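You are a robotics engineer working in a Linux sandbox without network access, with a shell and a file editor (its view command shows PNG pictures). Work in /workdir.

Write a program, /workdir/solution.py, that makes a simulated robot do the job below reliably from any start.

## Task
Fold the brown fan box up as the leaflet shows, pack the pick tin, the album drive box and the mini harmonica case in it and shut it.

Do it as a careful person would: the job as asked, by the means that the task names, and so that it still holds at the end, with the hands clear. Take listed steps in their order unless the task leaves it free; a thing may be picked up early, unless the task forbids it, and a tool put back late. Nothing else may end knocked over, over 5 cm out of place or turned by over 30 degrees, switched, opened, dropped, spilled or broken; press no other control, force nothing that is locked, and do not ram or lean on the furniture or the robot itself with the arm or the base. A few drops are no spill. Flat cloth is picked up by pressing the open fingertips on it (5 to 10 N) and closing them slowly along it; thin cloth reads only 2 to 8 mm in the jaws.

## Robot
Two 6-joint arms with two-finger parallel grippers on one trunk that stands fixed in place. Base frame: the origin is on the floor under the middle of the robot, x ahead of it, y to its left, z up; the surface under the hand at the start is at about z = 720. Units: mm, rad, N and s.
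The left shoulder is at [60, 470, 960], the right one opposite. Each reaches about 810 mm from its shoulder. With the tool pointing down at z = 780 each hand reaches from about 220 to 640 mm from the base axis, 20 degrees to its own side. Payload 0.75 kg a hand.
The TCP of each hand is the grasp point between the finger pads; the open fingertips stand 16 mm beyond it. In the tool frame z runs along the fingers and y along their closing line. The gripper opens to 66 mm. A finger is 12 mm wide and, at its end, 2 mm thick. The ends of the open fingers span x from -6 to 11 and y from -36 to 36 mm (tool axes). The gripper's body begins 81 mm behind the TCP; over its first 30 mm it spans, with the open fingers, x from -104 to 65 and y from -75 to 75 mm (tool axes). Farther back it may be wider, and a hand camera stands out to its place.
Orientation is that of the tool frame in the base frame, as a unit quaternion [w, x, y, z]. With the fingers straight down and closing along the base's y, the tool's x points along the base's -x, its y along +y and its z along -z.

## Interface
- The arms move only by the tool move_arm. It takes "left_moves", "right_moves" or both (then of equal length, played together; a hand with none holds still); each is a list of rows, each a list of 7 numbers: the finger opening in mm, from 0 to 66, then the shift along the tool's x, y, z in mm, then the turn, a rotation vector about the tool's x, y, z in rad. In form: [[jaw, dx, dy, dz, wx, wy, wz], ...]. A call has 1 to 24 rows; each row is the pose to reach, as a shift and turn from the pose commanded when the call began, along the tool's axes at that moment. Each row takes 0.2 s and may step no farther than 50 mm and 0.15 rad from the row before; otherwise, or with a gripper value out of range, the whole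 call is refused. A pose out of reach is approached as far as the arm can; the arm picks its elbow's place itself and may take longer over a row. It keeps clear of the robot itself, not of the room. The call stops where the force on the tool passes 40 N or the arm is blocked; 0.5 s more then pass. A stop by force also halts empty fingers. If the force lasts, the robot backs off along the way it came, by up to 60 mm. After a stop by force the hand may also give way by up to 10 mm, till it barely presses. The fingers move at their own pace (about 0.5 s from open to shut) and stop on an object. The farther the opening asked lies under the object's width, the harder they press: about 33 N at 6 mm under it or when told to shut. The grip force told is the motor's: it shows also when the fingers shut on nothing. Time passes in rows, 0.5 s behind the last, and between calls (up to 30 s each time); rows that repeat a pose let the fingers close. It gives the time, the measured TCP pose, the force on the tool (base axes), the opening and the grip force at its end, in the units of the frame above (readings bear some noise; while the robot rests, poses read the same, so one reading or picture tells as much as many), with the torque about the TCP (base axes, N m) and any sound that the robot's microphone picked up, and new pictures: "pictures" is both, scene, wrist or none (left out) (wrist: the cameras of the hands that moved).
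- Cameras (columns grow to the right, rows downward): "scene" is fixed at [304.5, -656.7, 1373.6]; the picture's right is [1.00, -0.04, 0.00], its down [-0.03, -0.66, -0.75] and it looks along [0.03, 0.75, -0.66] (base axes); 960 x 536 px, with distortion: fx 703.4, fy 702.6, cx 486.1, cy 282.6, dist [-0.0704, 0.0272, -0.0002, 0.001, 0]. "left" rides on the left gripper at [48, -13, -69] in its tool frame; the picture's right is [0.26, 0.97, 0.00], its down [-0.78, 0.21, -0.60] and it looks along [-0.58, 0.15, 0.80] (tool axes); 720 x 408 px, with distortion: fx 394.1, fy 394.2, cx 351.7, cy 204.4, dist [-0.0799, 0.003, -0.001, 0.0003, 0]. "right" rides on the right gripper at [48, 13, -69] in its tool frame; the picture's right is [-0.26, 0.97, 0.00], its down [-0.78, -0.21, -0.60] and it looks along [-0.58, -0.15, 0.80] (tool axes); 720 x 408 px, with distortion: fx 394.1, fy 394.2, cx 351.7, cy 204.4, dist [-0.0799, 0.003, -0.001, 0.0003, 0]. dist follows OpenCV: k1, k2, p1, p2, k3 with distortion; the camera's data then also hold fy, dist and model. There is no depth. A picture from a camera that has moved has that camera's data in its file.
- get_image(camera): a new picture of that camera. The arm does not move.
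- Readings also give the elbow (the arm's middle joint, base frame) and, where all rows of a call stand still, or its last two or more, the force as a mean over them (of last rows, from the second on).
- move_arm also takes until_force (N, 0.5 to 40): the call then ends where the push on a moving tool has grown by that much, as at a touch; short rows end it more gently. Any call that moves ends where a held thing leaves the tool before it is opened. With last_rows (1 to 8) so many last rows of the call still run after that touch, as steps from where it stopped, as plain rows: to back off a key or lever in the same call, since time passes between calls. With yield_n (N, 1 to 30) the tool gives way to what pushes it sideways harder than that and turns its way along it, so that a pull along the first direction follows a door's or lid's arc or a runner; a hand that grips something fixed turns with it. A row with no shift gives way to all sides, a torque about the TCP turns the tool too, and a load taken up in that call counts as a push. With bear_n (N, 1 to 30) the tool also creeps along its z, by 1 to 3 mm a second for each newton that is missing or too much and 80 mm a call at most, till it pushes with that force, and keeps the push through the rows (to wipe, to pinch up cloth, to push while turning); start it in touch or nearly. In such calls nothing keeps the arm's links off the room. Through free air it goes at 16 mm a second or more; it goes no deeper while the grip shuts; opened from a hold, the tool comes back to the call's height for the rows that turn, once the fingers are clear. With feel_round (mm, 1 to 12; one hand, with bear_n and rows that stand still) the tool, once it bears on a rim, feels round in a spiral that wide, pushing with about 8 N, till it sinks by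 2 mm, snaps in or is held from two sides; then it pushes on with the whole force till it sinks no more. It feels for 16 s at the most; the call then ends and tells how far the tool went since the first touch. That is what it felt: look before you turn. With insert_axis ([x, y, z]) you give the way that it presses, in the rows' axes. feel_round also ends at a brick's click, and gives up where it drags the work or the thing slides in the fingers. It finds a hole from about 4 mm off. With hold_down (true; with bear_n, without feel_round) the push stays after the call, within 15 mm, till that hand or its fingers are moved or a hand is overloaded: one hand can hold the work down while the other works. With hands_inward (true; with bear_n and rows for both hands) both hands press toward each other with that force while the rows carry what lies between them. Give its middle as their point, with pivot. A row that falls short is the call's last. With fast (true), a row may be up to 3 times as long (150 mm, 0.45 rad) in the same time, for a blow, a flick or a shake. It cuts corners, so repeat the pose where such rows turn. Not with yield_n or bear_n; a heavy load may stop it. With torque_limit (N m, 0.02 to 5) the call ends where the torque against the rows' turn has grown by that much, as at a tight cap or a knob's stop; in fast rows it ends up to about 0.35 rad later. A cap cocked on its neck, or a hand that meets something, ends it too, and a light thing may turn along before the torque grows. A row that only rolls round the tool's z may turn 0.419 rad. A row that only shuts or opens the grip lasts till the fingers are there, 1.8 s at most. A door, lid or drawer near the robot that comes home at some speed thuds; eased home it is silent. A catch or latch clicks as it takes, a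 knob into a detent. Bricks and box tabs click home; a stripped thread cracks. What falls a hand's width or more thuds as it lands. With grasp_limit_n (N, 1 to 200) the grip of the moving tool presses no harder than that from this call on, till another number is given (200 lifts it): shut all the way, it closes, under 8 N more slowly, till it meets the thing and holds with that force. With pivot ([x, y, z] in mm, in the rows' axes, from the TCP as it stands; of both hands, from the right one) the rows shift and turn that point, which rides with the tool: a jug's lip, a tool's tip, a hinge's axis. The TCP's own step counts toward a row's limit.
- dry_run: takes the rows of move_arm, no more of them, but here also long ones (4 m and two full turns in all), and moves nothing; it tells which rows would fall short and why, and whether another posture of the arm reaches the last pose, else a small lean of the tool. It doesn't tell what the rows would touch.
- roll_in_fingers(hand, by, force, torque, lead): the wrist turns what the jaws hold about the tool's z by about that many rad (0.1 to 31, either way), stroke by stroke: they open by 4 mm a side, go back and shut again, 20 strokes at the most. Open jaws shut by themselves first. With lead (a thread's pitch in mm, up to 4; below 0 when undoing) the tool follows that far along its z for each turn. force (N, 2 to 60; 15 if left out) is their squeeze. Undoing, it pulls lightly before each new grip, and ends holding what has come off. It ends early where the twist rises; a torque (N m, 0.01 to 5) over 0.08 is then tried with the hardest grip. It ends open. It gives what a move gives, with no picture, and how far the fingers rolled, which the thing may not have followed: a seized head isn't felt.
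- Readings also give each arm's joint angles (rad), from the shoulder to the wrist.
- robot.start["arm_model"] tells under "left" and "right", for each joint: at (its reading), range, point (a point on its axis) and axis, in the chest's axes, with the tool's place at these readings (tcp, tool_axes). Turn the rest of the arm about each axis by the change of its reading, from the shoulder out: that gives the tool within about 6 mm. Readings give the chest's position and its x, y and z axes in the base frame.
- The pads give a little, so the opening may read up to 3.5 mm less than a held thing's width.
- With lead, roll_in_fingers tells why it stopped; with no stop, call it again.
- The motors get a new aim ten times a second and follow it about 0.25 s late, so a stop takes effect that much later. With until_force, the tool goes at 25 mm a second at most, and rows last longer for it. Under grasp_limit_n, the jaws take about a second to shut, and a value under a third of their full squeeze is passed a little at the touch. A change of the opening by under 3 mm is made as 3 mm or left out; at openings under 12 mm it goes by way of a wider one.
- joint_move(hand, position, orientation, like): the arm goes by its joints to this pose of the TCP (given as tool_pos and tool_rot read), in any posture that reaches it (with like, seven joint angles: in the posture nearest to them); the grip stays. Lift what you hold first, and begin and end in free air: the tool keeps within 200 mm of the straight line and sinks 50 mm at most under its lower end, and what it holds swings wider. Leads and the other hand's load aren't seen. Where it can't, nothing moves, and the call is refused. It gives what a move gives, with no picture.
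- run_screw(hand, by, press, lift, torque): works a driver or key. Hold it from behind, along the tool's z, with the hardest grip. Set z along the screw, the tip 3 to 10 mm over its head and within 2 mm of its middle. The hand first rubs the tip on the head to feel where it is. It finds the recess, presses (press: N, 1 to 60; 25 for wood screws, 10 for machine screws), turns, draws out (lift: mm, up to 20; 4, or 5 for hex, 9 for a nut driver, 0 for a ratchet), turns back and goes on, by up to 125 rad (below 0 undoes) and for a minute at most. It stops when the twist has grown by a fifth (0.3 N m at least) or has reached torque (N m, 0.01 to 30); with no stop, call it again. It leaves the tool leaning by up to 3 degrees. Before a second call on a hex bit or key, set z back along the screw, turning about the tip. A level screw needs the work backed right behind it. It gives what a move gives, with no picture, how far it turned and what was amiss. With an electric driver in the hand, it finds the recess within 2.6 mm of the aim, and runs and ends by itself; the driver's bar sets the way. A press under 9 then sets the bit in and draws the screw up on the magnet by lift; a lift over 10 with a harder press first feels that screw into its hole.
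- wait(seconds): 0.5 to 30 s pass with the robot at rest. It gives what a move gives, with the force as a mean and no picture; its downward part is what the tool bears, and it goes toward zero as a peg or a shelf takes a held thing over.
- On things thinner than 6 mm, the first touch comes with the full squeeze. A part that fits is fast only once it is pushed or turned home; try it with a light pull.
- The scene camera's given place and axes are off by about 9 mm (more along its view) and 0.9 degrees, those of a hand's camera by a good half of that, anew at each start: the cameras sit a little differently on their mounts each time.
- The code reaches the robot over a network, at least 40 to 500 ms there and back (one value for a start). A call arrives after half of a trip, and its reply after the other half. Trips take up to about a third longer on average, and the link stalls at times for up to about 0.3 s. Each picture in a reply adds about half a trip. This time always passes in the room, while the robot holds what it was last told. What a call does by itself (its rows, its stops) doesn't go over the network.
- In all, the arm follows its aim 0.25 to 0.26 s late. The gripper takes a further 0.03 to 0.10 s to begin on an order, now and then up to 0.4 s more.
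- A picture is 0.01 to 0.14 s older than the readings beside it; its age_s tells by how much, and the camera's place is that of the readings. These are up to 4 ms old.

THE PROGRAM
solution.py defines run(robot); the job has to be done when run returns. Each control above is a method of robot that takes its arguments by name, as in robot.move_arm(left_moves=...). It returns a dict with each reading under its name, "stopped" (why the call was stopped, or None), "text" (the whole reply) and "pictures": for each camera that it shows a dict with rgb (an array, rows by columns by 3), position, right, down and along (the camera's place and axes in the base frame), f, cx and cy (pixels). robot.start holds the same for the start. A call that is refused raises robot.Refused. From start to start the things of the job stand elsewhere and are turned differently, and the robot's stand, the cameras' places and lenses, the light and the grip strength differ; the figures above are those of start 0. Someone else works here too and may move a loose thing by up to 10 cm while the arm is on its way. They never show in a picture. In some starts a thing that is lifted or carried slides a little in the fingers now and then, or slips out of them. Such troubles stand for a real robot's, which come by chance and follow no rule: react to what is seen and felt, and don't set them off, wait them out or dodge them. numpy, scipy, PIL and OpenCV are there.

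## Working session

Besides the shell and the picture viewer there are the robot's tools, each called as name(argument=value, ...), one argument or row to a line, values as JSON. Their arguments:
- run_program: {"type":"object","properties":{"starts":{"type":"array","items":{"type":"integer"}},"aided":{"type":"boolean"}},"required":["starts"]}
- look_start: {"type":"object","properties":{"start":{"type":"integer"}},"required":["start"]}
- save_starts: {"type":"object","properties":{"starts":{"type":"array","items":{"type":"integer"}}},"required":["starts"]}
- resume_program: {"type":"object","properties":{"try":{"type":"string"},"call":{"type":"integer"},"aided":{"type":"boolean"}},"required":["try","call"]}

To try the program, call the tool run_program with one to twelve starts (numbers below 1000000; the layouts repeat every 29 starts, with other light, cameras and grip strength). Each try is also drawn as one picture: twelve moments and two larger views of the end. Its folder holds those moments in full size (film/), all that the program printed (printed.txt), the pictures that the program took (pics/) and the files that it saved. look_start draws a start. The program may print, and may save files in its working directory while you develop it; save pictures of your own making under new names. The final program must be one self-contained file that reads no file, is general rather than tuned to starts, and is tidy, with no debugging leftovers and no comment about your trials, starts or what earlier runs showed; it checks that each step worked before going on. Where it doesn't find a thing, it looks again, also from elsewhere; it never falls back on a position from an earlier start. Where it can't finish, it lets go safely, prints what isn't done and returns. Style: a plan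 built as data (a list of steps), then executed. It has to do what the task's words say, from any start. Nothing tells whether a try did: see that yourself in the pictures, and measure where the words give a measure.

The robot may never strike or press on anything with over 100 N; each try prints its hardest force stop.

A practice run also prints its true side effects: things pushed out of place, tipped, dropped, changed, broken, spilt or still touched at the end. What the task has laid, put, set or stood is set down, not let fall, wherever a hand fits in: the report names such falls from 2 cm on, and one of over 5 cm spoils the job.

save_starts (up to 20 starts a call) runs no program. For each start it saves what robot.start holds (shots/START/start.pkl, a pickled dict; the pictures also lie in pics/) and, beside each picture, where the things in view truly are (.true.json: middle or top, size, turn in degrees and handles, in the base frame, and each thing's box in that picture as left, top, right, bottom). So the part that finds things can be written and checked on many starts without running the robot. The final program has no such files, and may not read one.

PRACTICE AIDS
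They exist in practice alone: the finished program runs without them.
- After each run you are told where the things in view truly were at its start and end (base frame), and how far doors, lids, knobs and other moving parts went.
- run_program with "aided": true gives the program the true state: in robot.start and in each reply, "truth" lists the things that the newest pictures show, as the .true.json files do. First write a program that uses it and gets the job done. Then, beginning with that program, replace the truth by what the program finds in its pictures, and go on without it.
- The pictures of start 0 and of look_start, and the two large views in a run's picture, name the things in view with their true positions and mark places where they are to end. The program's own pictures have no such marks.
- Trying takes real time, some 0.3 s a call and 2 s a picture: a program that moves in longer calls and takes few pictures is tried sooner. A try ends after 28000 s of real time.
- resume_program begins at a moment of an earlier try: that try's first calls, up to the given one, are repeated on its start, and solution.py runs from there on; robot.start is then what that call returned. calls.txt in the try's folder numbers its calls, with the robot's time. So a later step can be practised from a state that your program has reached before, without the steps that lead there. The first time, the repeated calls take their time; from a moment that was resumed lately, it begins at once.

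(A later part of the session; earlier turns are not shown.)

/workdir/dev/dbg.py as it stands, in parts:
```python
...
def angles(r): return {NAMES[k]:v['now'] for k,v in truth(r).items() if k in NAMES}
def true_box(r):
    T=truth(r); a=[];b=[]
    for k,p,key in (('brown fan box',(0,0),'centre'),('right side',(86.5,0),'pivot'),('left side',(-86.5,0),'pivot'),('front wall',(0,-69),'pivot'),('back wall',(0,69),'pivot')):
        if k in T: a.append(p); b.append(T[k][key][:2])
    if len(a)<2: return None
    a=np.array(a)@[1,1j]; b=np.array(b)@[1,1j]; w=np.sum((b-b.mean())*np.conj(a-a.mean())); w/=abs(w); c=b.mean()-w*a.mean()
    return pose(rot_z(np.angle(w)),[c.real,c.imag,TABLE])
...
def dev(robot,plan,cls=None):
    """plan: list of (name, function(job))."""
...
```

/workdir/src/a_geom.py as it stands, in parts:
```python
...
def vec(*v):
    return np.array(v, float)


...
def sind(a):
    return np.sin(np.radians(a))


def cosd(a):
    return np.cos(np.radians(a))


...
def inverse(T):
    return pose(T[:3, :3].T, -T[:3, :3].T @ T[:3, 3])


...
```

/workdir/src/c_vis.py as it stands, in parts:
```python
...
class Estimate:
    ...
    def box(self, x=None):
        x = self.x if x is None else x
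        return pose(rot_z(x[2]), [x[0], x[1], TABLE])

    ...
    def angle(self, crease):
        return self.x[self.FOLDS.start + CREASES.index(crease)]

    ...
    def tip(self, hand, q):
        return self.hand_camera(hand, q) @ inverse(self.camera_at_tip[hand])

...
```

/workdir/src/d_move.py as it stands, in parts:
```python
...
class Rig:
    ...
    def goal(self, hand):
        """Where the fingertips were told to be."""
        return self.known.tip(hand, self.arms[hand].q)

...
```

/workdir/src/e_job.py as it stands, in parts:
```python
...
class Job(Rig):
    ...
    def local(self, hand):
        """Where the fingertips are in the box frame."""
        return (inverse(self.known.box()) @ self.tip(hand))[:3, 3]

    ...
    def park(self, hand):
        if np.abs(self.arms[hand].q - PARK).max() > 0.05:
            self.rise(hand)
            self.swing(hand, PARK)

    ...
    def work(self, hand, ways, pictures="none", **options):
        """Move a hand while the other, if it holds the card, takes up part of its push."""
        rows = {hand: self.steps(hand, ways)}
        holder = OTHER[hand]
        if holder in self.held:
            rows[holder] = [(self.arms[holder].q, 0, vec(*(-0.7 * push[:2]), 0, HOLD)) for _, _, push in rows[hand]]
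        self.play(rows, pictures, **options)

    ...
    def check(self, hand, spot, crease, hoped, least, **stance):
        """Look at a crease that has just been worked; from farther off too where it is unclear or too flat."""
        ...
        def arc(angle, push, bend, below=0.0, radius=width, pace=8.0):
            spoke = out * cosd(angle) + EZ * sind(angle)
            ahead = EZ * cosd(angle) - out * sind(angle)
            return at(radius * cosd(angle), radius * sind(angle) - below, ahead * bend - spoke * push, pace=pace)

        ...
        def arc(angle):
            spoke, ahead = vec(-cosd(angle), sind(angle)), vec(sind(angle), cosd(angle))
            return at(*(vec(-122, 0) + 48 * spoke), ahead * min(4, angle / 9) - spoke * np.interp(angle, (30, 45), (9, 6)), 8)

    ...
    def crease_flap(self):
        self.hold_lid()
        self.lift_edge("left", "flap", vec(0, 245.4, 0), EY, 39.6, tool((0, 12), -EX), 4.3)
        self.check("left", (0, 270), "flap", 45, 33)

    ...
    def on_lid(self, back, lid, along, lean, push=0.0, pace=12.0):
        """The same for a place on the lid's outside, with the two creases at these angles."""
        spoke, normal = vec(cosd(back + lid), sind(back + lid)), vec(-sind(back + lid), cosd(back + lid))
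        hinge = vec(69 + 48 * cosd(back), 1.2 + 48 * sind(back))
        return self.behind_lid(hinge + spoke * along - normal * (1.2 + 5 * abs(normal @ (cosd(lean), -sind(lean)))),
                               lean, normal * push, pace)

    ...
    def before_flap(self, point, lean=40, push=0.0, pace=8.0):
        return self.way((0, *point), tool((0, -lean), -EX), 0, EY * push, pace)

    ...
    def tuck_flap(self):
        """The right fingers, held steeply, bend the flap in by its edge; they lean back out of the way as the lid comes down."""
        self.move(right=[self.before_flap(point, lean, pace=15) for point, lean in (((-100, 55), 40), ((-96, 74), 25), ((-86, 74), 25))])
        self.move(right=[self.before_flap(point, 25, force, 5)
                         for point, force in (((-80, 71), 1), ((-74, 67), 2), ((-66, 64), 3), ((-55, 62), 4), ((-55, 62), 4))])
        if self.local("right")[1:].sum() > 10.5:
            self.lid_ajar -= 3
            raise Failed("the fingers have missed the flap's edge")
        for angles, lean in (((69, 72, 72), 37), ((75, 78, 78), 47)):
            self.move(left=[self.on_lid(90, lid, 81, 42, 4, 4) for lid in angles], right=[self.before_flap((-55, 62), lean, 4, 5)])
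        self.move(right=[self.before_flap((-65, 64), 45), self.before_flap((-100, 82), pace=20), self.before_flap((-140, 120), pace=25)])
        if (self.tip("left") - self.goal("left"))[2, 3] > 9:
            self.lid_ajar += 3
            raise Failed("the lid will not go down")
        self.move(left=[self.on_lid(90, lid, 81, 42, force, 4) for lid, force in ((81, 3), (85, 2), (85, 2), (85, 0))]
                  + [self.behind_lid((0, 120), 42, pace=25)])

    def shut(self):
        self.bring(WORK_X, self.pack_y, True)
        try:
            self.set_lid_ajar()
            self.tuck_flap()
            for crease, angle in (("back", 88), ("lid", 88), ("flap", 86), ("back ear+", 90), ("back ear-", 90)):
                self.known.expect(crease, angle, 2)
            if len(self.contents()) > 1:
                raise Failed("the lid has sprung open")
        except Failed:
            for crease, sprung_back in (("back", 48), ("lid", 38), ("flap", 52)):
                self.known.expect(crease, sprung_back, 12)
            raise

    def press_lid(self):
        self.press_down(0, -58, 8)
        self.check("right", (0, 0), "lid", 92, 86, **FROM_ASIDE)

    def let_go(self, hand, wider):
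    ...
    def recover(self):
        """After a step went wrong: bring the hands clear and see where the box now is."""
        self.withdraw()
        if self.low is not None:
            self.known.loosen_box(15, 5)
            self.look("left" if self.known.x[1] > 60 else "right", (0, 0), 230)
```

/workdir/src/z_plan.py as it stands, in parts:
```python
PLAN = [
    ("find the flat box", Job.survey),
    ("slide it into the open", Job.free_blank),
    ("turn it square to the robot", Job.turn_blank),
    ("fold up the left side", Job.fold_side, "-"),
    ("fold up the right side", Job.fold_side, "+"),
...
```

```bash
cd /workdir && cat src/d_move.py && sed -n 400,475p runs/102_start1014/calls.txt | cut -c1-200
```

```text
# ------------------------------------------------------------------ motion

STIFFNESS = vec(43, 265, 227, 78, 37, 10.4) * 1000      # N mm per rad
FRICTION = vec(0.002, 0.015, 0.007, 0.002, 0.002, 0.002)  # rad by which a moving joint trails


def sag(q):
    """How far gravity pulls each joint off its command."""
    upper, fore = np.sin(q[1] + 0.196), np.sin(q[1] + q[2])
    return vec(0, 0.015 * upper + 0.0105 * fore, 0.0088 * fore, 0, 0, 0)


def quaternion(R):
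    x, y, z, w = Rotation.from_matrix(R).as_quat()
    return [float(w), float(x), float(y), float(z)]


class Way:
    """A waypoint: the fingertips' pose, the opening, the force that they are to exert, the least force
    with which they are to press on the table besides, and mm per row on the way."""

    def __init__(self, tip, jaw=None, push=(0, 0, 0), pace=25.0, press=0.0):
        self.tip, self.jaw, self.push, self.pace = tip, jaw, np.r_[push, press].astype(float), pace


class Arm:
    """One arm's commanded state."""

    def __init__(self, name, reply):
        self.name, self.jaw, self.push = name, 66.0, np.zeros(4)
        self.restart(reply)

    def restart(self, reply):
        """The robot now aims at the pose that it reads."""
        self.command = self.command_after_stop(reply)
        self.push = np.zeros(4)
        self.q = self.loaded = read_joints(reply, self.name)
        self.drag = np.zeros(6)

    def command_after_stop(self, reply):
        """A stop makes the robot aim at the pose it had then; unless it leans on the table it has sagged since."""
        q = read_joints(reply, self.name)
        return chain(self.name, q - sag(q) * 0.6 * (self.push[3] < 5))[0]

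    def find_command(self, reply):
        """Work out what the robot aims at from where the free arm has come to rest."""
        q = read_joints(reply, self.name)
        self.command = chain(self.name, q - sag(q) + FRICTION * self.drag)[0]

    def command_for(self, q, push):
        """The TCP command that brings the soft joints to q while they exert push."""
        T, axes, points = chain(self.name, q)
        loaded = q + np.cross(axes, apply(T, TIP) - points) @ (push[:3] - EZ * push[3]) / STIFFNESS
        self.drag = np.clip(self.drag + (loaded - self.loaded) / 0.003, -1, 1)
        if push[3] > 0.5:
            self.drag[1:3] = 1, 0
        self.q, self.loaded, self.push = q, loaded, push
        return chain(self.name, loaded - sag(q) + FRICTION * self.drag)[0]


class Rig:
    """The robot, moved in true coordinates."""

    def __init__(self, robot):
        self.robot, self.reply = robot, robot.start
        self.known, self.clicks = Estimate(), 0
        self.arms = {hand: Arm(hand, robot.start) for hand in HANDS}

    def tip(self, hand):
        """Where the fingertips are."""
        return self.known.tip(hand, read_joints(self.reply, hand))

    def goal(self, hand):
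        """Where the fingertips were told to be."""
        return self.known.tip(hand, self.arms[hand].q)

    def swing(self, hand, q):
        """Go by the joints, through free air."""
        arm = self.arms[hand]
        before = dict(vars(arm))
        arm.command = arm.command_for(q, np.zeros(4))
        try:
            self.reply = self.robot.joint_move(
                hand=hand, position=arm.command[:3, 3].tolist(), orientation=quaternion(arm.command[:3, :3]),
                like=np.insert(q, 2, 0).tolist())
        except self.robot.Refused as refusal:
            vars(arm).update(before)
            raise Failed(f"the {hand} arm would not go: {refusal}") from None
        if self.reply["stopped"]:
            for each in self.arms.values():
                each.restart(self.reply)
            raise Failed(f"the {hand} arm was stopped: {self.reply['stopped']}")

    def steps(self, hand, ways):
        """Rows (joints, opening, push) along straight lines through the waypoints."""
        arm = self.arms[hand]
        at, q, jaw, push, rows = self.goal(hand), arm.q, arm.jaw, arm.push, []
        for way in ways:
            angle = np.linalg.norm(turn_of(at[:3, :3].T @ way.tip[:3, :3]))
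            length = np.linalg.norm(way.tip[:3, 3] - at[:3, 3])
            count = int(max(length / way.pace, angle / min(0.13, way.pace * 0.015), 0.5) + 0.999)
            end_jaw = jaw if way.jaw is None else way.jaw
            for u in np.arange(1, count + 1) / count:
                q = self.known.joints(hand, between(at, way.tip, u))
                if q is None:
                    raise Failed(f"the {hand} hand cannot reach {np.round(way.tip[:3, 3])}")
                rows.append((q, jaw + (end_jaw - jaw) * u, push + (way.push - push) * u))
            at, jaw, push = way.tip, end_jaw, way.push
        return rows

    def play(self, rows, pictures="none", kneading=False, **options):
        """Play rows (joints, opening, push) of one hand or both. While kneading, card may leave the grip."""
        count = max(len(r) for r in rows.values())
        queue = [{hand: (self.arms[hand].command_for(mine[i][0], mine[i][2]), mine[i][1]) if i < len(mine) else None
                  for hand, mine in rows.items()} for i in range(count)]
        while queue:
            queue = self.subdivided(queue)
            moves = {}
            for hand in rows:
                arm, back = self.arms[hand], inverse(self.arms[hand].command)
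                part = [row[hand] for row in queue[:24]]
                moves[hand + "_moves"] = [[float(jaw), *(back @ T)[:3, 3].tolist(), *turn_of((back @ T)[:3, :3]).tolist()]
                                          for T, jaw in part]
                arm.command, arm.jaw = part[-1]
            try:
                self.reply = self.robot.move_arm(pictures=pictures if len(queue) <= 24 else "none", **moves, **options)
            except self.robot.Refused as refusal:
                raise Failed(f"the arm would not go: {refusal}") from None
            self.clicks += str(self.reply.get("heard")).count("click")
            trouble = self.reply["stopped"] or ("out of reach" if "out of reach" in self.reply["text"] else None)
            done = 24
            if trouble and kneading and "left the tool" in trouble:
                done = int(re.search(r"row (\d+)", trouble).group(1))
                queue += queue[-1:] * (done == len(queue))
                for hand, arm in self.arms.items():
                    arm.command = arm.command_after_stop(self.reply)
                    if hand not in rows:
                        arm.restart(self.reply)
            elif trouble:
                for arm in self.arms.values():
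                    arm.restart(self.reply)
                raise Failed(f"the arm was stopped: {trouble}")
            queue = queue[done:]

    def subdivided(self, queue):
        """The rows of commands with more between them where a step would be too long."""
        last, out = {hand: (self.arms[hand].command, self.arms[hand].jaw) for hand in queue[0]}, []
        for row in queue:
            row = {hand: entry or last[hand] for hand, entry in row.items()}
            steps = [inverse(last[hand][0]) @ T for hand, (T, _) in row.items()]
            parts = 1 + int(max(max(np.linalg.norm(d[:3, 3]) / 48, np.linalg.norm(turn_of(d[:3, :3])) / 0.145) for d in steps))
            out += [{hand: (between(last[hand][0], T, (k + 1) / parts), jaw) for hand, (T, jaw) in row.items()}
                    for k in range(parts)]
            last = row
        return out

    def move(self, pictures="none", **ways):
        self.play({hand: self.steps(hand, mine) for hand, mine in ways.items()}, pictures)


400 741.5 s move_arm
401 744.3 s move_arm
402 747.3 s move_arm
403 748.7 s move_arm
404 750.5 s move_arm
405 752.1 s move_arm
406 754.1 s move_arm
407 755.3 s move_arm
408 756.3 s joint_move
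409 757.3 s move_arm
410 759.0 s joint_move
411 759.8 s move_arm
412 761.8 s joint_move
413 762.6 s move_arm
414 765.0 s move_arm
415 767.6 s move_arm
416 770.6 s move_arm
417 772.0 s move_arm
418 773.8 s move_arm
419 775.4 s move_arm
420 777.4 s move_arm
421 778.6 s move_arm
422 779.6 s joint_move
423 780.8 s move_arm
424 784.3 s joint_move
425 786.6 s move_arm
426 788.8 s joint_move
427 792.9 s move_arm
428 795.1 s move_arm
429 796.9 s move_arm
430 798.9 s move_arm
431 801.5 s move_arm
432 803.0 s move_arm
433 804.5 s move_arm
434 806.5 s move_arm
435 809.0 s move_arm
436 811.0 s joint_move
437 813.7 s joint_move
438 815.0 s move_arm
439 816.4 s joint_move
440 818.8 s joint_move
441 819.6 s joint_move
442 820.4 s joint_move
443 822.8 s joint_move
444 823.6 s move_arm
445 825.9 s joint_move
446 828.1 s move_arm
447 830.1 s move_arm
448 831.3 s move_arm
449 832.7 s move_arm
450 834.7 s move_arm
451 836.5 s joint_move
452 838.9 s joint_move
453 841.0 s move_arm
454 843.8 s joint_move
455 845.8 s joint_move
456 847.8 s move_arm
457 849.9 s joint_move
458 854.1 s move_arm
459 857.1 s move_arm
460 859.3 s move_arm
461 861.9 s move_arm
462 863.2 s move_arm
463 864.9 s move_arm
464 866.9 s move_arm
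465 869.3 s move_arm
466 871.3 s joint_move
467 874.1 s joint_move
468 875.3 s move_arm
469 876.5 s joint_move
470 878.8 s joint_move
471 879.6 s joint_move
472 880.5 s joint_move
473 882.9 s joint_move
474 883.8 s move_arm
475 886.1 s joint_move
```

```bash
cd /workdir && ls -t runs | head -50 | tr '\n' ' '; echo; for d in $(ls -d runs/09[2-9]* runs/100* 2>/dev/null); do if grep -q "room pre" $d/printed.txt 2>/dev/null; then echo == $d; grep "^room [pdoe]" $d/printed.txt | cut -c1-150; fi; done | tail -70; cat dev/dbg.py
```

```text
102_start1012 102_start1014 102_start1020 102_start1015 102_start1017 102_start1023 102_start1022 102_start1019 102_start1018 102_start1016 102_start1021 102_start1013 101_start1002 101_start1003 101_start1006 101_start1011 101_start1005 101_start1009 101_start1010 101_start1004 101_start1008 101_start1007 101_start1000 101_start1001 100_start81 099_start81 098_start81 097_start81 096_start84 095_start84 094_start84 093_start84 092_start84 091_start84 091_start100 091_start75 091_start72 091_start80 091_start73 091_start76 091_start78 091_start77 091_start79 091_start82 091_start81 090_start58 089_start60 088_start69 088_start60 088_start61 
== runs/092_start84
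room pre box-3 tot 149 flap -6 edge [-73. 139.] R [-89.  72.] L [-3. 86.] eL -1.0 FL [-2.  5.  4.]
room push box-3 tot 150 flap -38 edge [-57. 150.] R [-50.  63.] L [-3. 85.] eL -2.0 FL [-1.  3.  4.]
room down box-5 tot 152 flap -46 edge [-56. 147.] R [-54.  59.] L [-7. 83.] eL 6.0 FL [-6. 13. 16.]
room down box-7 tot 153 flap -49 edge [-56. 146.] R [-56.  58.] L [-10.  82.] eL 11.0 FL [-6. 15. 21.]
== runs/093_start84
room pre box-1 tot 151 flap 48 edge [-81.  98.] R [-88.  71.] L [-2. 84.] eL -3.0 FL [-3.  5.  2.]
room push box-4 tot 148 flap 107 edge [-50.  80.] R [-58.  58.] L [-3. 86.] eL -1.0 FL [-5.  9.  8.]
room down box-6 tot 153 flap 119 edge [-44.  68.] R [-54.  58.] L [-8. 82.] eL 4.0 FL [-5. 10. 13.]
room down box-8 tot 154 flap 117 edge [-46.  65.] R [-57.  57.] L [-11.  80.] eL 10.0 FL [-6. 14. 18.]
room out box-8 tot 162 flap 93 edge [-62.  49.] R [-140.  120.] L [-10.  71.] eL 0.0 FL [-1.  5.  6.]
room end box-22 tot 126 flap 64 edge [-32. 145.] R [-140.  120.] L [  1. 119.] eL -1.0 FL [ 6. -7. -4.]
== runs/094_start84
room pre box-1 tot 151 flap 48 edge [-81.  98.] R [-88.  72.] L [-2. 84.] eL -3.0 FL [-3.  6.  3.]
room push box-3 tot 148 flap 101 edge [-54.  80.] R [-60.  58.] L [-3. 86.] eL -1.0 FL [-4.  8. 11.]
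room down box-5 tot 156 flap 122 edge [-44.  62.] R [-50.  60.] L [-8. 78.] eL 1.0 FL [-4.  7. 10.]
room down box-5 tot 162 flap 128 edge [-39.  51.] R [-50.  60.] L [-10.  72.] eL 1.0 FL [-3.  6.  9.]
room out box-5 tot 166 flap 96 edge [-60.  42.] R [-140.  120.] L [-10.  69.] eL -2.0 FL [-1.  3.  6.]
room end box-5 tot 174 flap 91 edge [-60.  24.] R [-141.  120.] L [  1. 120.] eL 0.0 FL [ 5. -7. -4.]
== runs/095_start84
room pre box-2 tot 159 flap 51 edge [-86.  76.] R [-90.  71.] L [-6. 76.] eL -2.0 FL [-3.  5.  4.]
room push box-3 tot 157 flap 116 edge [-47.  60.] R [-55.  59.] L [-7. 78.] eL 0.0 FL [-3.  6.  7.]
room down box-2 tot 160 flap 122 edge [-44.  55.] R [-51.  61.] L [-7. 75.] eL -2.0 FL [-4.  7.  8.]
room down box-2 tot 164 flap 124 edge [-42.  47.] R [-51.  60.] L [-8. 70.] eL -1.0 FL [-4.  9.  9.]
room out box-2 tot 167 flap 96 edge [-60.  39.] R [-140.  120.] L [-8. 68.] eL -3.0 FL [-2.  5.  6.]
room end box-3 tot 170 flap 92 edge [-60.  31.] R [-141.  120.] L [  2. 119.] eL -1.0 FL [ 3. -6. -4.]
== runs/096_start84
room pre box-1 tot 147 flap 48 edge [-77. 109.] R [-88.  71.] L [ 0. 89.] eL -3.0 FL [-2.  5.  3.]
room push box-3 tot 143 flap 103 edge [-50.  90.] R [-55.  60.] L [ 1. 91.] eL -0.0 FL [-4.  8.  7.]
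room down box-8 tot 149 flap 110 edge [-49.  75.] R [-56.  56.] L [-9. 85.] eL 8.0 FL [-4.  8. 14.]
room down box-8 tot 158 flap 125 edge [-41.  59.] R [-51.  58.] L [-11.  77.] eL 6.0 FL [-2.  6. 12.]
room out box-8 tot 164 flap 95 edge [-60.  46.] R [-140.  120.] L [-10.  70.] eL -1.0 FL [0. 2. 5.]
room end box-8 tot 174 flap 91 edge [-60.  23.] R [-140.  120.] L [  1. 120.] eL -0.0 FL [ 5. -7. -4.]


import pickle,base64,zlib,traceback
np.set_printoptions(precision=1,suppress=True,linewidth=200)
NAMES={'right side':'side+','left side':'side-','front wall':'front','wall top':'top','inner wall':'inner','back wall':'back','lid':'lid','lid flap':'flap','right lid wing':'wing+','left lid wing':'wing-','right front ear':'front ear+','left front ear':'front ear-','right back ear':'back ear+','left back ear':'back ear-'}
SHORT={n:n.replace('front ear','fe').replace('back ear','be').replace('side','s').replace('wing','w') for n in NAMES.values()}
def truth(r):
    T={}
    for x in r.get('truth') or []: T.setdefault(x['name'].replace('brown fan box ',''),x)
    return T
def angles(r): return {NAMES[k]:v['now'] for k,v in truth(r).items() if k in NAMES}
def true_box(r):
    T=truth(r); a=[];b=[]
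    for k,p,key in (('brown fan box',(0,0),'centre'),('right side',(86.5,0),'pivot'),('left side',(-86.5,0),'pivot'),('front wall',(0,-69),'pivot'),('back wall',(0,69),'pivot')):
        if k in T: a.append(p); b.append(T[k][key][:2])
    if len(a)<2: return None
    a=np.array(a)@[1,1j]; b=np.array(b)@[1,1j]; w=np.sum((b-b.mean())*np.conj(a-a.mean())); w/=abs(w); c=b.mean()-w*a.mean()
    return pose(rot_z(np.angle(w)),[c.real,c.imag,TABLE])
class Tap:
    """Counts calls, prints what truly happened, keeps a log."""
    def __init__(s,robot,n=0): s.r=robot; s.start=robot.start; s.Refused=robot.Refused; s.n=n; s.job=None; s.log=[]; s.seen={}; s.quiet=False
    def __getattr__(s,name):
        def f(**k):
            r=getattr(s.r,name)(**k)
            if name=='dry_run': return r
            s.n+=1; g=s.job; hs=[h for h in HANDS if h+'_moves' in k or k.get('hand')==h]
            s.log.append(dict(n=s.n,name=name,hs=hs,r={a:b for a,b in r.items() if a!='pictures'},arms={h:dict(a.__dict__) for h,a in g.arms.items()},known=(g.known.x.copy(),g.known.camera_at_tip)))
            an=angles(r); ch=' '.join(f'{SHORT[n]}={v:.0f}' for n,v in an.items() if abs(v-s.seen.get(n,0))>1.2); s.seen.update({n:v for n,v in an.items() if abs(v-s.seen.get(n,0))>1.2})
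            B=inverse(g.known.box()); out=''
            for h in hs:
                if h in getattr(g,'held',{}) and len(hs)>1: continue
                a=B@g.known.tip(h,read_joints(r,h)); b=B@g.goal(h); out+=f" {h[0]} {a[:3,3].round().astype(int)} e{(a-b)[:3,3].round().astype(int)} F{np.round(B[:3,:3]@r[h+'_ft_force']).astype(int)} w{r[h+'_width']:.0f}"
            TB=true_box(r); d=''
            if TB is not None:
                D=B@TB; t=truth(r).get('brown fan box',{}).get('tilt',0)
                if np.abs(D[:2,3]).max()>9 or abs(yaw_of(D))>0.03 or t: d=f' box{D[:2,3].round().astype(int)} {np.degrees(yaw_of(D)):.0f}'+(f' tilt {t}' if t else '')
            for n,v in truth(r).items():
                if n in ITEMS or n=='merchandise tray' or n=='tour t-shirt' or 'leaflet' in n:
                    c=vec(*v['centre']); o=s.seen.setdefault('@'+n,c)
                    if np.abs(c-o).max()>2.5: s.seen['@'+n]=c; ch+=f" {n[:3]}->{(apply(inverse(TB),c) if TB is not None and n in ITEMS else c).round().astype(int)} y{v.get('yaw',0):.0f}"+(f" t{v['tilt']}" if v.get('tilt') else '')
            extra=[l for l in r.get('text','').split('\n') if any(w in l for w in('sound','hear','click','short','clear of','thud'))]
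            if (name=='move_arm' and not s.quiet) or ch or extra or r.get('stopped'): print(f'{s.n}{out} | {ch}{d}',*extra,r.get('stopped') or '')
            return r
        return f
def dev(robot,plan,cls=None):
    """plan: list of (name, function(job))."""
    st=pickle.loads(zlib.decompress(base64.b64decode(STATE)))
    if 'many' in st: st=min(st['many'],key=lambda o:np.abs(vec(*o['pos'])-robot.start['right_tool_pos']).sum()); print('room: from',st['run'])
    global RUN; RUN=st.get('run')
    tap=Tap(robot,st.get('n',0)); g=(cls or Job)(tap); tap.job=g; first=0
    if 'cal' in st:
        g.known.x,g.known.spread,g.known.camera_at_tip=st['cal']; tap.G=g.known.box()@inverse(true_box(robot.start))
    elif 'known' in st:
        g.known.__dict__.update(st['known']); g.__dict__.update(st['job']); tap.G=st['G']; tap.seen=st['seen']
        for h in HANDS: g.arms[h].__dict__.update(st['arms'][h])
        first=[p[0] for p in plan].index(st['step'])
    else: tap.G=np.eye(4)
    states={}; spy(g); tap.quiet=True
    import sys,io; out=sys.stdout; sys.stdout=buf=io.StringIO()
    def snap(name): states[name]=pickle.dumps(dict(n=tap.n,step=name,known=g.known.__dict__,arms={h:a.__dict__ for h,a in g.arms.items()},G=tap.G,seen=tap.seen,job={k:v for k,v in g.__dict__.items() if k not in('robot','reply','known','arms','last_seen')}))
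    try:
        for name,f in plan[first:]:
            snap(name); print('==',name,'@',tap.n); f(g)
        snap('end'); print('== end @',tap.n)
    except SystemExit: print('!! gave up')
    except Exception: print('!!',traceback.format_exc()[-500:].replace('\n','\n!! '))
    print(*[f'{SHORT[n]}={v:.0f}' for n,v in tap.seen.items() if n in SHORT])
    sys.stdout=out; open('full.txt','w').write(buf.getvalue()); L=buf.getvalue().split('\n')
    print('\n'.join([l[:170] for l in L if VERBOSE or l.startswith(('!!','room','== end')) or 'Error' in l or 'stopped' in l or 'thud' in l]+L[-2:-1]*(not VERBOSE)))
    pickle.dump(states,open('states.pkl','wb')); pickle.dump(KEPT,open('kept.pkl','wb')); pickle.dump(tap.log,open('log.pkl','wb'))
KEPT=[]; VERBOSE=False
def spy(g):
    """Print how each picture fits."""
    if hasattr(Estimate,"spied"): return
    see=Estimate.see; Estimate.spied=True
    def f(K,p,*a):
        KEPT.append(dict(locked=set(K.locked),x=K.x.copy(),spread=K.spread.copy(),tips=dict(K.camera_at_tip),pic={k:v for k,v in vars(p).items() if k not in('smooth','signs')},truth=g.reply.get('truth'),n=g.robot.n))
        K.note=p.camera[0]+'-'; ok=see(K,p,*a); TB=true_box(g.reply); d=''
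        if ok and TB is not None:
            D=inverse(TB)@K.box(); d=f' off{D[:2,3]} {np.degrees(yaw_of(D)):.1f}'
        if ok:
            an=angles(g.reply); d+=''.join(f' {SHORT[n]}={K.angle(n):.0f}±{K.doubt(n):.0f}({an[n]:.0f})' for n in an if abs(K.angle(n)-an[n])>max(3.5,K.doubt(n)*0.6))
        print('   see',K.note,'' if ok else 'NO',d); return ok
    Estimate.see=f
def cheat(g,picture=False):
    if picture or true_box(g.reply) is None: g.reply=g.robot.get_image(camera='scene')
    B=g.robot.G@true_box(g.reply); g.known.x[:3]=B[0,3],B[1,3],yaw_of(B)
    if picture: print('   box',B[:2,3],round(np.degrees(yaw_of(B)),1))
```

```bash
cd /workdir && rm -f /tmp/m.png && python - <<'E'
import cv2,numpy as np
d='runs/102_start1014/pics/'
n=['467_right','477_right','493_right','499_right','509_left','524_right','556_right','583_right','608_right']
im=[cv2.putText(cv2.resize(cv2.imread(d+k+'.png'),(480,272)),k,(5,18),0,0.6,(0,255,255),2) for k in n]
cv2.imwrite('/tmp/m.png',np.vstack([np.hstack(im[i:i+3]) for i in (0,3,6)]))
E
cat runs/102_start1014/pics/493_right.json
```

```text
{"position": [377.9, 17.6, 987.0], "right": [0.9801, -0.1847, -0.0733], "down": [-0.1567, -0.9451, 0.2868], "along": [-0.1222, -0.2695, -0.9552], "f": 394.1, "cx": 351.7, "cy": 204.4, "fy": 394.2, "dist": [-0.0799, 0.003, -0.001, 0.0003, 0], "model": "radial", "age_s": 0.108}
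```

View /tmp/m.png

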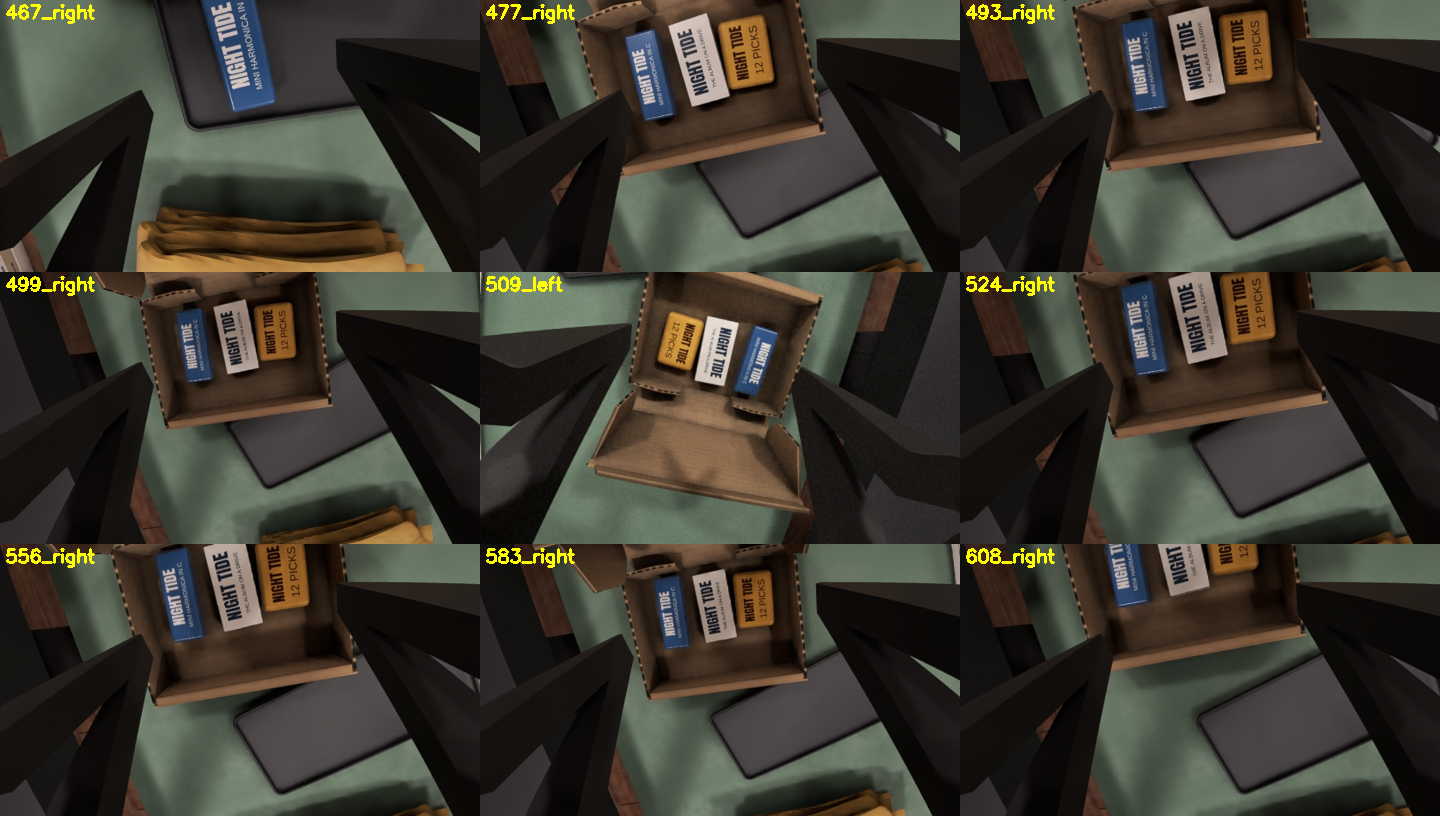

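```bash
cd /workdir && grep -n "def lift_edge" -B2 -A62 src/e_job.py && grep -n "def check" -A22 src/e_job.py && grep -n "def bring" -A32 src/e_job.py && grep -n "def ready" -A16 src/e_job.py
```

```text
384-        raise Failed("the finger slides over the edge")
385-
386:    def lift_edge(self, hand, crease, hinge, out, width, axes, spring, press=0.0):
387-        """Turn a flat panel up by pressing the outer finger's pad against its edge; once it stands off
388-        the table, get the finger lower behind it and fold it over. spring is the crease's resistance at the edge."""
389-        across = axes[:, 1] * np.sign(axes[:, 1] @ out)
390-        corner = 5 * abs(axes[2, 0])
391-        inward = unit((self.known.box()[:3, 3] - shoulder(hand))[:2]) @ (self.known.box()[:3, :3] @ out)[:2]
392-
393-        def at(x, z, push=(0, 0, 0), down=0.0, pace=5.0):
394-            return self.way(hinge + out * x + EZ * (z + corner) - across * 33, axes, 66, push, pace, down)
395-
396-        def arc(angle, push, bend, below=0.0, radius=width, pace=8.0):
397-            spoke = out * cosd(angle) + EZ * sind(angle)
398-            ahead = EZ * cosd(angle) - out * sind(angle)
399-            return at(radius * cosd(angle), radius * sind(angle) - below, ahead * bend - spoke * push, pace=pace)
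400-
401-        flat = self.known.angle(crease) < 20 or self.known.doubt(crease) > 12
402-        self.known.expect(crease, self.known.angle(crease), 25)
403-        self.fly(hand, at(width + 4, 0).tip)
404-        if flat:
405-            hinge = hinge + out * self.meet_edge(hand, at(width, 0).tip, out, EDGE_PUSH, 4.5 + 2.5 * inward)
406-            self.work(hand, [at(width, 0, -out * EDGE_PUSH, 1)] * 2
407-                      + [arc(a, EDGE_PUSH, min(spring, a / 16)) for a in (2.5, 5, 8, 11, 14, 18, 23, 28, 34, 40, 46)])
408-            self.work(hand, [arc(46, 0, 0), arc(31, 0, 0, radius=width + 12, pace=15), at(width + 8, 12, pace=15)])
409-        self.work(hand, [at(width + 8, 12, pace=25), at(width + 6, 2), *[at(width + 6, 2)] * 2])
410-        self.work(hand, [at(width - 2, 2, -out * 5 * u) for u in (0.4, 0.8, 1)]
411-                  + [arc(a, 5, min(spring, a / 16), 9) for a in (18, 24, 30, 36, 42, 48)]
412-                  + [arc(48 + 42 * u, 5 * (1 - u), spring, 9 + 3 * u) for u in np.arange(1, 7) / 6])
413-        if press:
414-            radius = width - 16
415-            self.work(hand, [arc(a, 0, spring * 1.2, -2, radius) for a in range(100, 141, 10)])
416-            for force in np.minimum(spring * 1.2 + 1.5 * np.arange(11), press):
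417-                spoke = self.local(hand) + across * 33 - hinge - EZ * (corner + 3)
418-                reached = np.degrees(np.arctan2(spoke[2], spoke @ out))
419-                radius += 0.6 * np.clip(width - 11 - np.hypot(spoke[2], spoke @ out), -8, 3)
420-                self.work(hand, [arc(np.clip(reached + 6, 140, 164), 0, force, -3, radius)] * 3)
421-            self.work(hand, [arc(a, 0, 0, 0, width - 10 + (164 - a) * 0.25, 15) for a in range(144, 60, -20)])
422-        self.rise(hand)
423-
424-    def lift_sideways(self, hand, crease, hinge, width, spring, press, least_lean):
425-        s, e = np.sign(hinge[0]), -INWARD[hand]
426-
427-        def axes(lean):
428-            return tool((2 + s * (7 - TOE_IN * np.tan(np.radians(lean))), lean * e), vec(s * sind(TOE_IN), -e, 0))
429-
430-        lean = self.slant(hand, hinge + EX * s * (width - 21), axes, least_lean)
431-        self.lift_edge(hand, crease, hinge, EX * s, width, axes(lean), spring, press)
432-
433-    def fold_side(self, mark):
434-        s = int(mark + "1")
435-        hand = "left" if self.flat_y > 0 else "right"
436-        e = -INWARD[hand]
437-        self.bring(self.near_x(hand, self.flat_y, 110) if s < 0 else None, self.flat_y)
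438-        self.ready(hand, (0, -35 * e), (0, 70 * e))
439-        self.lift_sideways(hand, "side" + mark, vec(86.5 * s, 12 * e, 0), 48, 3.3, 12, 22)
440-        for end in ("front", "back"):
441-            self.known.expect(f"{end} ear{mark}", -40, 20)
442-        self.check(hand, (0, 70 * e), "side" + mark, 93, 86)
443-
444-    def fold_ear(self, end, mark):
445-        """Sweep an ear round with the outer finger, whose touching face is kept upright."""
446-        hand = "left" if end == "back" else "right"
447-        s, e, crease, upto = int(mark + "1"), -INWARD[hand], f"{end} ear{mark}", 150
448-
359:    def check(self, hand, spot, crease, hoped, least, **stance):
360-        """Look at a crease that has just been worked; from farther off too where it is unclear or too flat."""
361-        self.known.expect(crease, hoped, 25)
362-        for distance in (170, 260):
363-            self.look(hand, spot, distance, **stance)
364-            if self.known.doubt(crease) < 12 and self.known.angle(crease) >= least:
365-                return
366-            if distance == 170:
367-                self.known.expect(crease, self.known.angle(crease), 25)
368-        if self.known.angle(crease) < least:
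369-            raise Failed(f"the {crease} stands at {self.known.angle(crease):.0f} degrees")
370-
371-    def meet_edge(self, hand, tip, out, push, down):
372-        """Set the outer finger on the table beside an edge and slide it up to it; tip is the pose at which
373-        it should touch. Gives how much farther out than that it does."""
374-        out = self.known.box()[:3, :3] @ out
375-        for farther in (0, 4, 8):
376-            edge, beside = (pose(p=out * gap) @ tip for gap in (farther, 4 + 1.5 * farther))
377-            self.work(hand, [Way(raised(beside, 7), 66), Way(beside, pace=3), Way(beside, press=down)])
378-            self.work(hand, [Way(edge, push=-out * push * u, press=max(down * v, 1))
379-                             for u, v in ((0.3, 1), (0.6, 1), (0.8, 1), (1, 1), (1, 0.7), (1, 0.4), (1, 0), (1, 0))])
380-            met = (self.tip(hand) - edge)[:3, 3] @ out
381-            if met > -6.5:
335:    def bring(self, x, y, locked=False):
336-        """Have the middle of the box's floor lie at a place; with no x, at any that is good to work at."""
337-        x = np.clip(self.known.x[0], WORK_X, NEAR_SIDE_X) if x is None else x
338-        for _ in range(4):
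339-            shift = (x, y) - self.known.x[:2]
340-            if np.all(np.abs(shift) < (9, 9 if locked else 14)) and (abs(wrapped(self.known.x[2])) < 0.1 or not locked):
341-                return
342-            hand = "left" if self.known.x[1] > -20 else "right"
343-            if locked:
344-                self.carry(x, y)
345-            else:
346-                self.shove(hand, vec(0, 15, 0), shift)
347-            self.look(hand, (0, 20), 230)
348-        raise Failed("the box would not slide")
349-
350-    def ready(self, hand, held_at, spot, camera=None):
351-        """Have the other hand hold the card, and know where it lies under this one."""
352-        for _ in range(4):
353-            if OTHER[hand] in self.held and np.linalg.norm(self.local(OTHER[hand]) - (*held_at, 4)) < 14:
354-                return
355-            self.hold(OTHER[hand], held_at, camera)
356-            self.look(hand, spot)
357-        raise Failed("the box will not keep still")
358-
359-    def check(self, hand, spot, crease, hoped, least, **stance):
360-        """Look at a crease that has just been worked; from farther off too where it is unclear or too flat."""
361-        self.known.expect(crease, hoped, 25)
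362-        for distance in (170, 260):
363-            self.look(hand, spot, distance, **stance)
364-            if self.known.doubt(crease) < 12 and self.known.angle(crease) >= least:
365-                return
366-            if distance == 170:
367-                self.known.expect(crease, self.known.angle(crease), 25)
350:    def ready(self, hand, held_at, spot, camera=None):
351-        """Have the other hand hold the card, and know where it lies under this one."""
352-        for _ in range(4):
353-            if OTHER[hand] in self.held and np.linalg.norm(self.local(OTHER[hand]) - (*held_at, 4)) < 14:
354-                return
355-            self.hold(OTHER[hand], held_at, camera)
356-            self.look(hand, spot)
357-        raise Failed("the box will not keep still")
358-
359-    def check(self, hand, spot, crease, hoped, least, **stance):
360-        """Look at a crease that has just been worked; from farther off too where it is unclear or too flat."""
361-        self.known.expect(crease, hoped, 25)
362-        for distance in (170, 260):
363-            self.look(hand, spot, distance, **stance)
364-            if self.known.doubt(crease) < 12 and self.known.angle(crease) >= least:
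365-                return
366-            if distance == 170:
```

```bash
cd /workdir && for d in runs/091_start8[0124] runs/091_start7[23]; do echo $d; sed -n '/^== flap/,/^== back/p' $d/full.txt | grep -o "flap=[-0-9]*" | tr '\n' ' '; echo; sed -n '/^== back/,/^== shut/p' $d/full.txt | grep -o "flap=[-0-9]*" | tr '\n' ' '; echo; done; sed -n '/^== flap/,/^== back/p' runs/091_start84/full.txt | cut -c1-170
```

```text
runs/091_start80
flap=48 flap=21 flap=104 flap=52 flap=56 flap=56 
flap=50 flap=56 flap=56 
runs/091_start81


runs/091_start82


runs/091_start84
flap=51 flap=22 flap=100 flap=49 

runs/091_start72
flap=53 flap=24 flap=100 flap=49 
flap=48 
runs/091_start73
flap=66 flap=34 flap=104 flap=52 
flap=55 flap=55 
== flap @ 336
340 l [ -3 238  36] e[-3 -1  0] F[-5 13  3] w66 | flap=51 
341 l [  0 259  20] e[0 0 1] F[ 2 -1  2] w66 | flap=22 
343 l [ -3 208  33] e[-3 -4 -1] F[-6  9  1] w66 | flap=100 
344 l [  2 212 122] e[2 0 2] F[ 1 -1 -5] w66 | flap=49 
   see l50/0/1   off[ 5.3 -7.2] 0.3 be-=85±2(90)
== back @ 346
```

```bash
cd /workdir && python - <<'E'
p='src/e_job.py'; s=open(p).read()
def rep(a,b):
    global s
    assert s.count(a)==1,a
    s=s.replace(a,b)
rep('''        if press:
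            radius = width - 16
            self.work(hand, [arc(a, 0, spring * 1.2, -2, radius) for a in range(100, 141, 10)])
            for force''','''        radius = width - 16
        self.work(hand, [arc(a, 0, spring * 1.2, -2, radius) for a in range(100, 141 if press else 131, 10)])
        if press:
            for force''')
rep('''self.check("left", (0, 270), "flap", 45, 33)''','''self.check("left", (0, 270), "flap", 62, 42)''')
rep('''        for angles, lean in (((69, 72, 72), 37), ((75, 78, 78), 47)):
            self.move(left=[self.on_lid(90, lid, 81, 42, 4, 4) for lid in angles], right=[self.before_flap((-55, 62), lean, 4, 5)])
        self.move(right=[self.before_flap((-65, 64), 45), self.before_flap((-100, 82), pace=20), self.before_flap((-140, 120), pace=25)])
''','''        for lid, point, lean, force in ((72, (-55, 62), 37, 4), (78, (-55, 62), 47, 4), (82, (-61, 61), 47, 3)):
            self.move(left=[self.on_lid(90, angle, 81, 42, 4, 4) for angle in (lid - 3, lid, lid)],
                      right=[self.before_flap(point, lean, force, 5)])
        self.move(right=[self.before_flap((-70, 65), 45), self.before_flap((-100, 82), pace=20), self.before_flap((-140, 120), pace=25)])
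''')
rep('''((81, 3), (85, 2), (85, 2), (85, 0))''','''((85, 3), (88, 3), (88, 3), (88, 0))''')
rep('''("lid", 38), ("flap", 52))''','''("lid", 38), ("flap", 64))''')
rep('''    def press_lid(self):
''','''    def press_lid(self):
        if self.known.angle("back") + self.known.angle("lid") < 150:
            self.shut()
''')
open(p,'w').write(s)
E
cat > dev/k8.py <<'E'

SH=dict(zip([p[0] for p in PLAN],'survey free place s- s+ be- be+ fe- fe+ lip front roll lock w+ w- flap back tin album harm shut home clear'.split()))
def mk(p):
    def f(g):
        for k in range(4):
            try:
                getattr(g,p[1].__name__)(*p[2:])
                return
            except Failed as e:
                print('!! FAILED',SH[p[0]],g.robot.n,e)
                try: g.recover()
                except Failed as e: print('!! recover failed',e)
        raise SystemExit
    return SH[p[0]],f
class J(Job):
    logging=0
    def geo(s,tag):
        try:
            a=dict(s.robot.seen); u=lambda a:vec(cosd(a),sind(a)); TB=true_box(s.reply); a.update(angles(s.reply))
            h=vec(69,1)+48*u(a['back'])+128.4*u(a['back']+a['lid']); e=h+39.6*u(a['back']+a['lid']+a['flap'])
            D=(inverse(s.known.box())@TB)[1,3] if TB is not None else np.nan
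            print('geo',tag,s.robot.n,f"box{D:.0f} back {a['back']:.0f} tot {a['back']+a['lid']:.0f} flap {a['flap']:.0f} edge",e.round(),'R',s.local('right')[1:].round(),'L',s.local('left')[1:].round(),'eL',(s.tip('left')-s.goal('left'))[2,3].round(),'FL',np.round(s.reply['left_ft_force']),sorted(set(('back','lid','flap'))-set(angles(s.reply))) or '')
        except Exception as e: print('geo',tag,repr(e))
    def move(s,pictures='none',**w):
        try: Job.move(s,pictures,**w)
        finally:
            if s.logging: s.geo(''.join(h[0] for h in w))
    def set_lid_ajar(s):
        s.park('left'); s.park('right'); s.reply=s.robot.get_image(camera='scene'); s.geo('start'); s.logging=1
        Job.set_lid_ajar(s)
    def tuck_flap(s):
        s.geo('TUCK')
        try: Job.tuck_flap(s)
        finally: s.logging=0
def run(robot): dev(robot,[mk(p) for p in PLAN],J)
E
python dev/mk.py k8.py && head -30 dev/dry.py
```

```text
from core import *
import multiprocessing,os
class Fake:
    Refused=KeyError
    def __init__(s):
        s.start={h+'_joint angles':np.insert(PARK,2,0) for h in HANDS}; s.g=None; s.w=8
    def rep(s,**k):
        return dict({h+'_joint angles':np.insert(a.q,2,0) for h,a in s.g.arms.items()},stopped=None,text='',heard='click',**{h+'_width':s.w for h in HANDS})
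    move_arm=joint_move=rep
def layout(s):
    T={}
    for f in glob.glob(f'/workdir/shots/{s}/**/*.true.json',recursive=True):
        d=json.load(open(f)); d=d if isinstance(d,list) else d.get('things',d)
        for x in d: T[x['name']]=x
    return T
def test(a):
    s,seed=a; rng=np.random.default_rng(seed*100+s); T=layout(s); t=T['album drive box']; c=vec(*t['centre']); y=np.radians(t['yaw'])
    P=np.array([c[:2]+rot_z(y)[:2,:2]@(a,b) for a in(-50,50) for b in np.linspace(-110,110,45)]); low=P[(P[:,0]>250)&(P[:,0]<480),1].max()
    r=Fake(); g=Job(r); r.g=g; high=T['folded tour t-shirt']['centre'][1]+795 if 'folded tour t-shirt' in T else min(low+540,455); K=g.known
    if seed:
        for h in HANDS: K.x[K.ARM[h]][:6]=rng.normal(size=6)*vec(0.012,0.015,0.015,0.04,0.03,0.03)
    OB=np.array([(400,low,720),(370,high,720),(590,(low+high)/2,720)],float)
    b=T['brown fan box']; K.x[:3]=*b['centre'][:2],np.radians(b['yaw'])
    g.plan_places(OB)
    if seed: K.x[:2]+=rng.normal(size=2)*15; K.x[2]+=rng.normal()*0.15
    def look(hand,spot,distance=170,cameras='',**st):
        if OTHER[hand] not in g.held: g.park(OTHER[hand])
        tip=g.viewpoint(hand,apply(K.box(),(*spot,0)),distance,**st)
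        if tip is None: notes.add('noview '+name)
        else: g.fly(hand,tip,tip[2,3]-TABLE)
```

```bash
cd /workdir/dev && tail -25 dry.py && cat core.py | head -20 && time timeout 200 python dry.py 2>&1 | tail -15
```

```text
    sl=g.slide; cnt=[]
    def slide(**p):
        if name.startswith('turn it'): cnt.append(len(p))
        sl(**p)
    g.slide=slide
    g.contents=lambda:{}; g.overview=lambda:[]; K.find=lambda *a:5; K.obstacles=lambda p:OB
    g.look,g.check,g.bring,g.calibrate=look,check,bring,lambda h:None; stat={}; notes=set()
    cf=Arm.command_for
    def spyc(a,q,push):
        P=apply(chain(a.name,q)[0],BODY+TIP); gap=P[P[:,2]<845,0].min(initial=999)-180
        if gap<2: stat[name]=(round(gap),(inverse(K.box())@K.tip(a.name,q))[:3,3].round().tolist(),round(K.x[0]))
        if abs(q[3])>2 and os.environ.get('Q'): stat[name+'Q']=(a.name[0],round(q[3],1),round(q[4],2))
        return cf(a,q,push)
    Arm.command_for=spyc; out=''
    for name,f,*args in PLAN[1:]:
        try: pack(*args) if f is Job.pack else f(g,*args)
        except Failed as e:
            out+=f' [{name}: {e} {[x.name for x in traceback.extract_tb(e.__traceback__)][1:]}]'; g.held.clear()
            if 'turn it' in name: K.x[:3]=392,g.flat_y,0
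    Arm.command_for=cf
    if len(cnt)>5: out+=str(cnt)
    return f'{s}/{seed} low {low:.0f}{out} {stat or ""} {notes or ""}' if out or stat or notes else None
if __name__=='__main__':
    jobs=[(s,k) for s in (eval(sys.argv[2]) if len(sys.argv)>2 else range(29)) for k in range(int(sys.argv[1]))]
    with multiprocessing.Pool(2) as p: print(*filter(None,p.map(test,jobs)),sep='\n')
import glob,pickle,sys,time,json
exec(''.join(open(f).read() for f in sorted(glob.glob('/workdir/src/[a-z]_*.py'))))
exec(open('/workdir/dev/dbg.py').read())
np.set_printoptions(precision=2,suppress=True,linewidth=200)
Traceback (most recent call last):
  File "/workdir/dev/dry.py", line 64, in <module>
    jobs=[(s,k) for s in (eval(sys.argv[2]) if len(sys.argv)>2 else range(29)) for k in range(int(sys.argv[1]))]
                                                                                                  ~~~~~~~~^^^
IndexError: list index out of range
real	0m0.736s
user	0m0.664s
sys	0m0.102s
```

```bash
cd /workdir/dev && time timeout 300 python dry.py 2 2>&1 | cut -c1-220 | tail -15
```

```text
27/1 low -93 {'pack the pick tin': (1, [-75.0, -143.0, 38.0], 351)} 
real	0m43.918s
user	1m20.629s
sys	0m0.129s
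```

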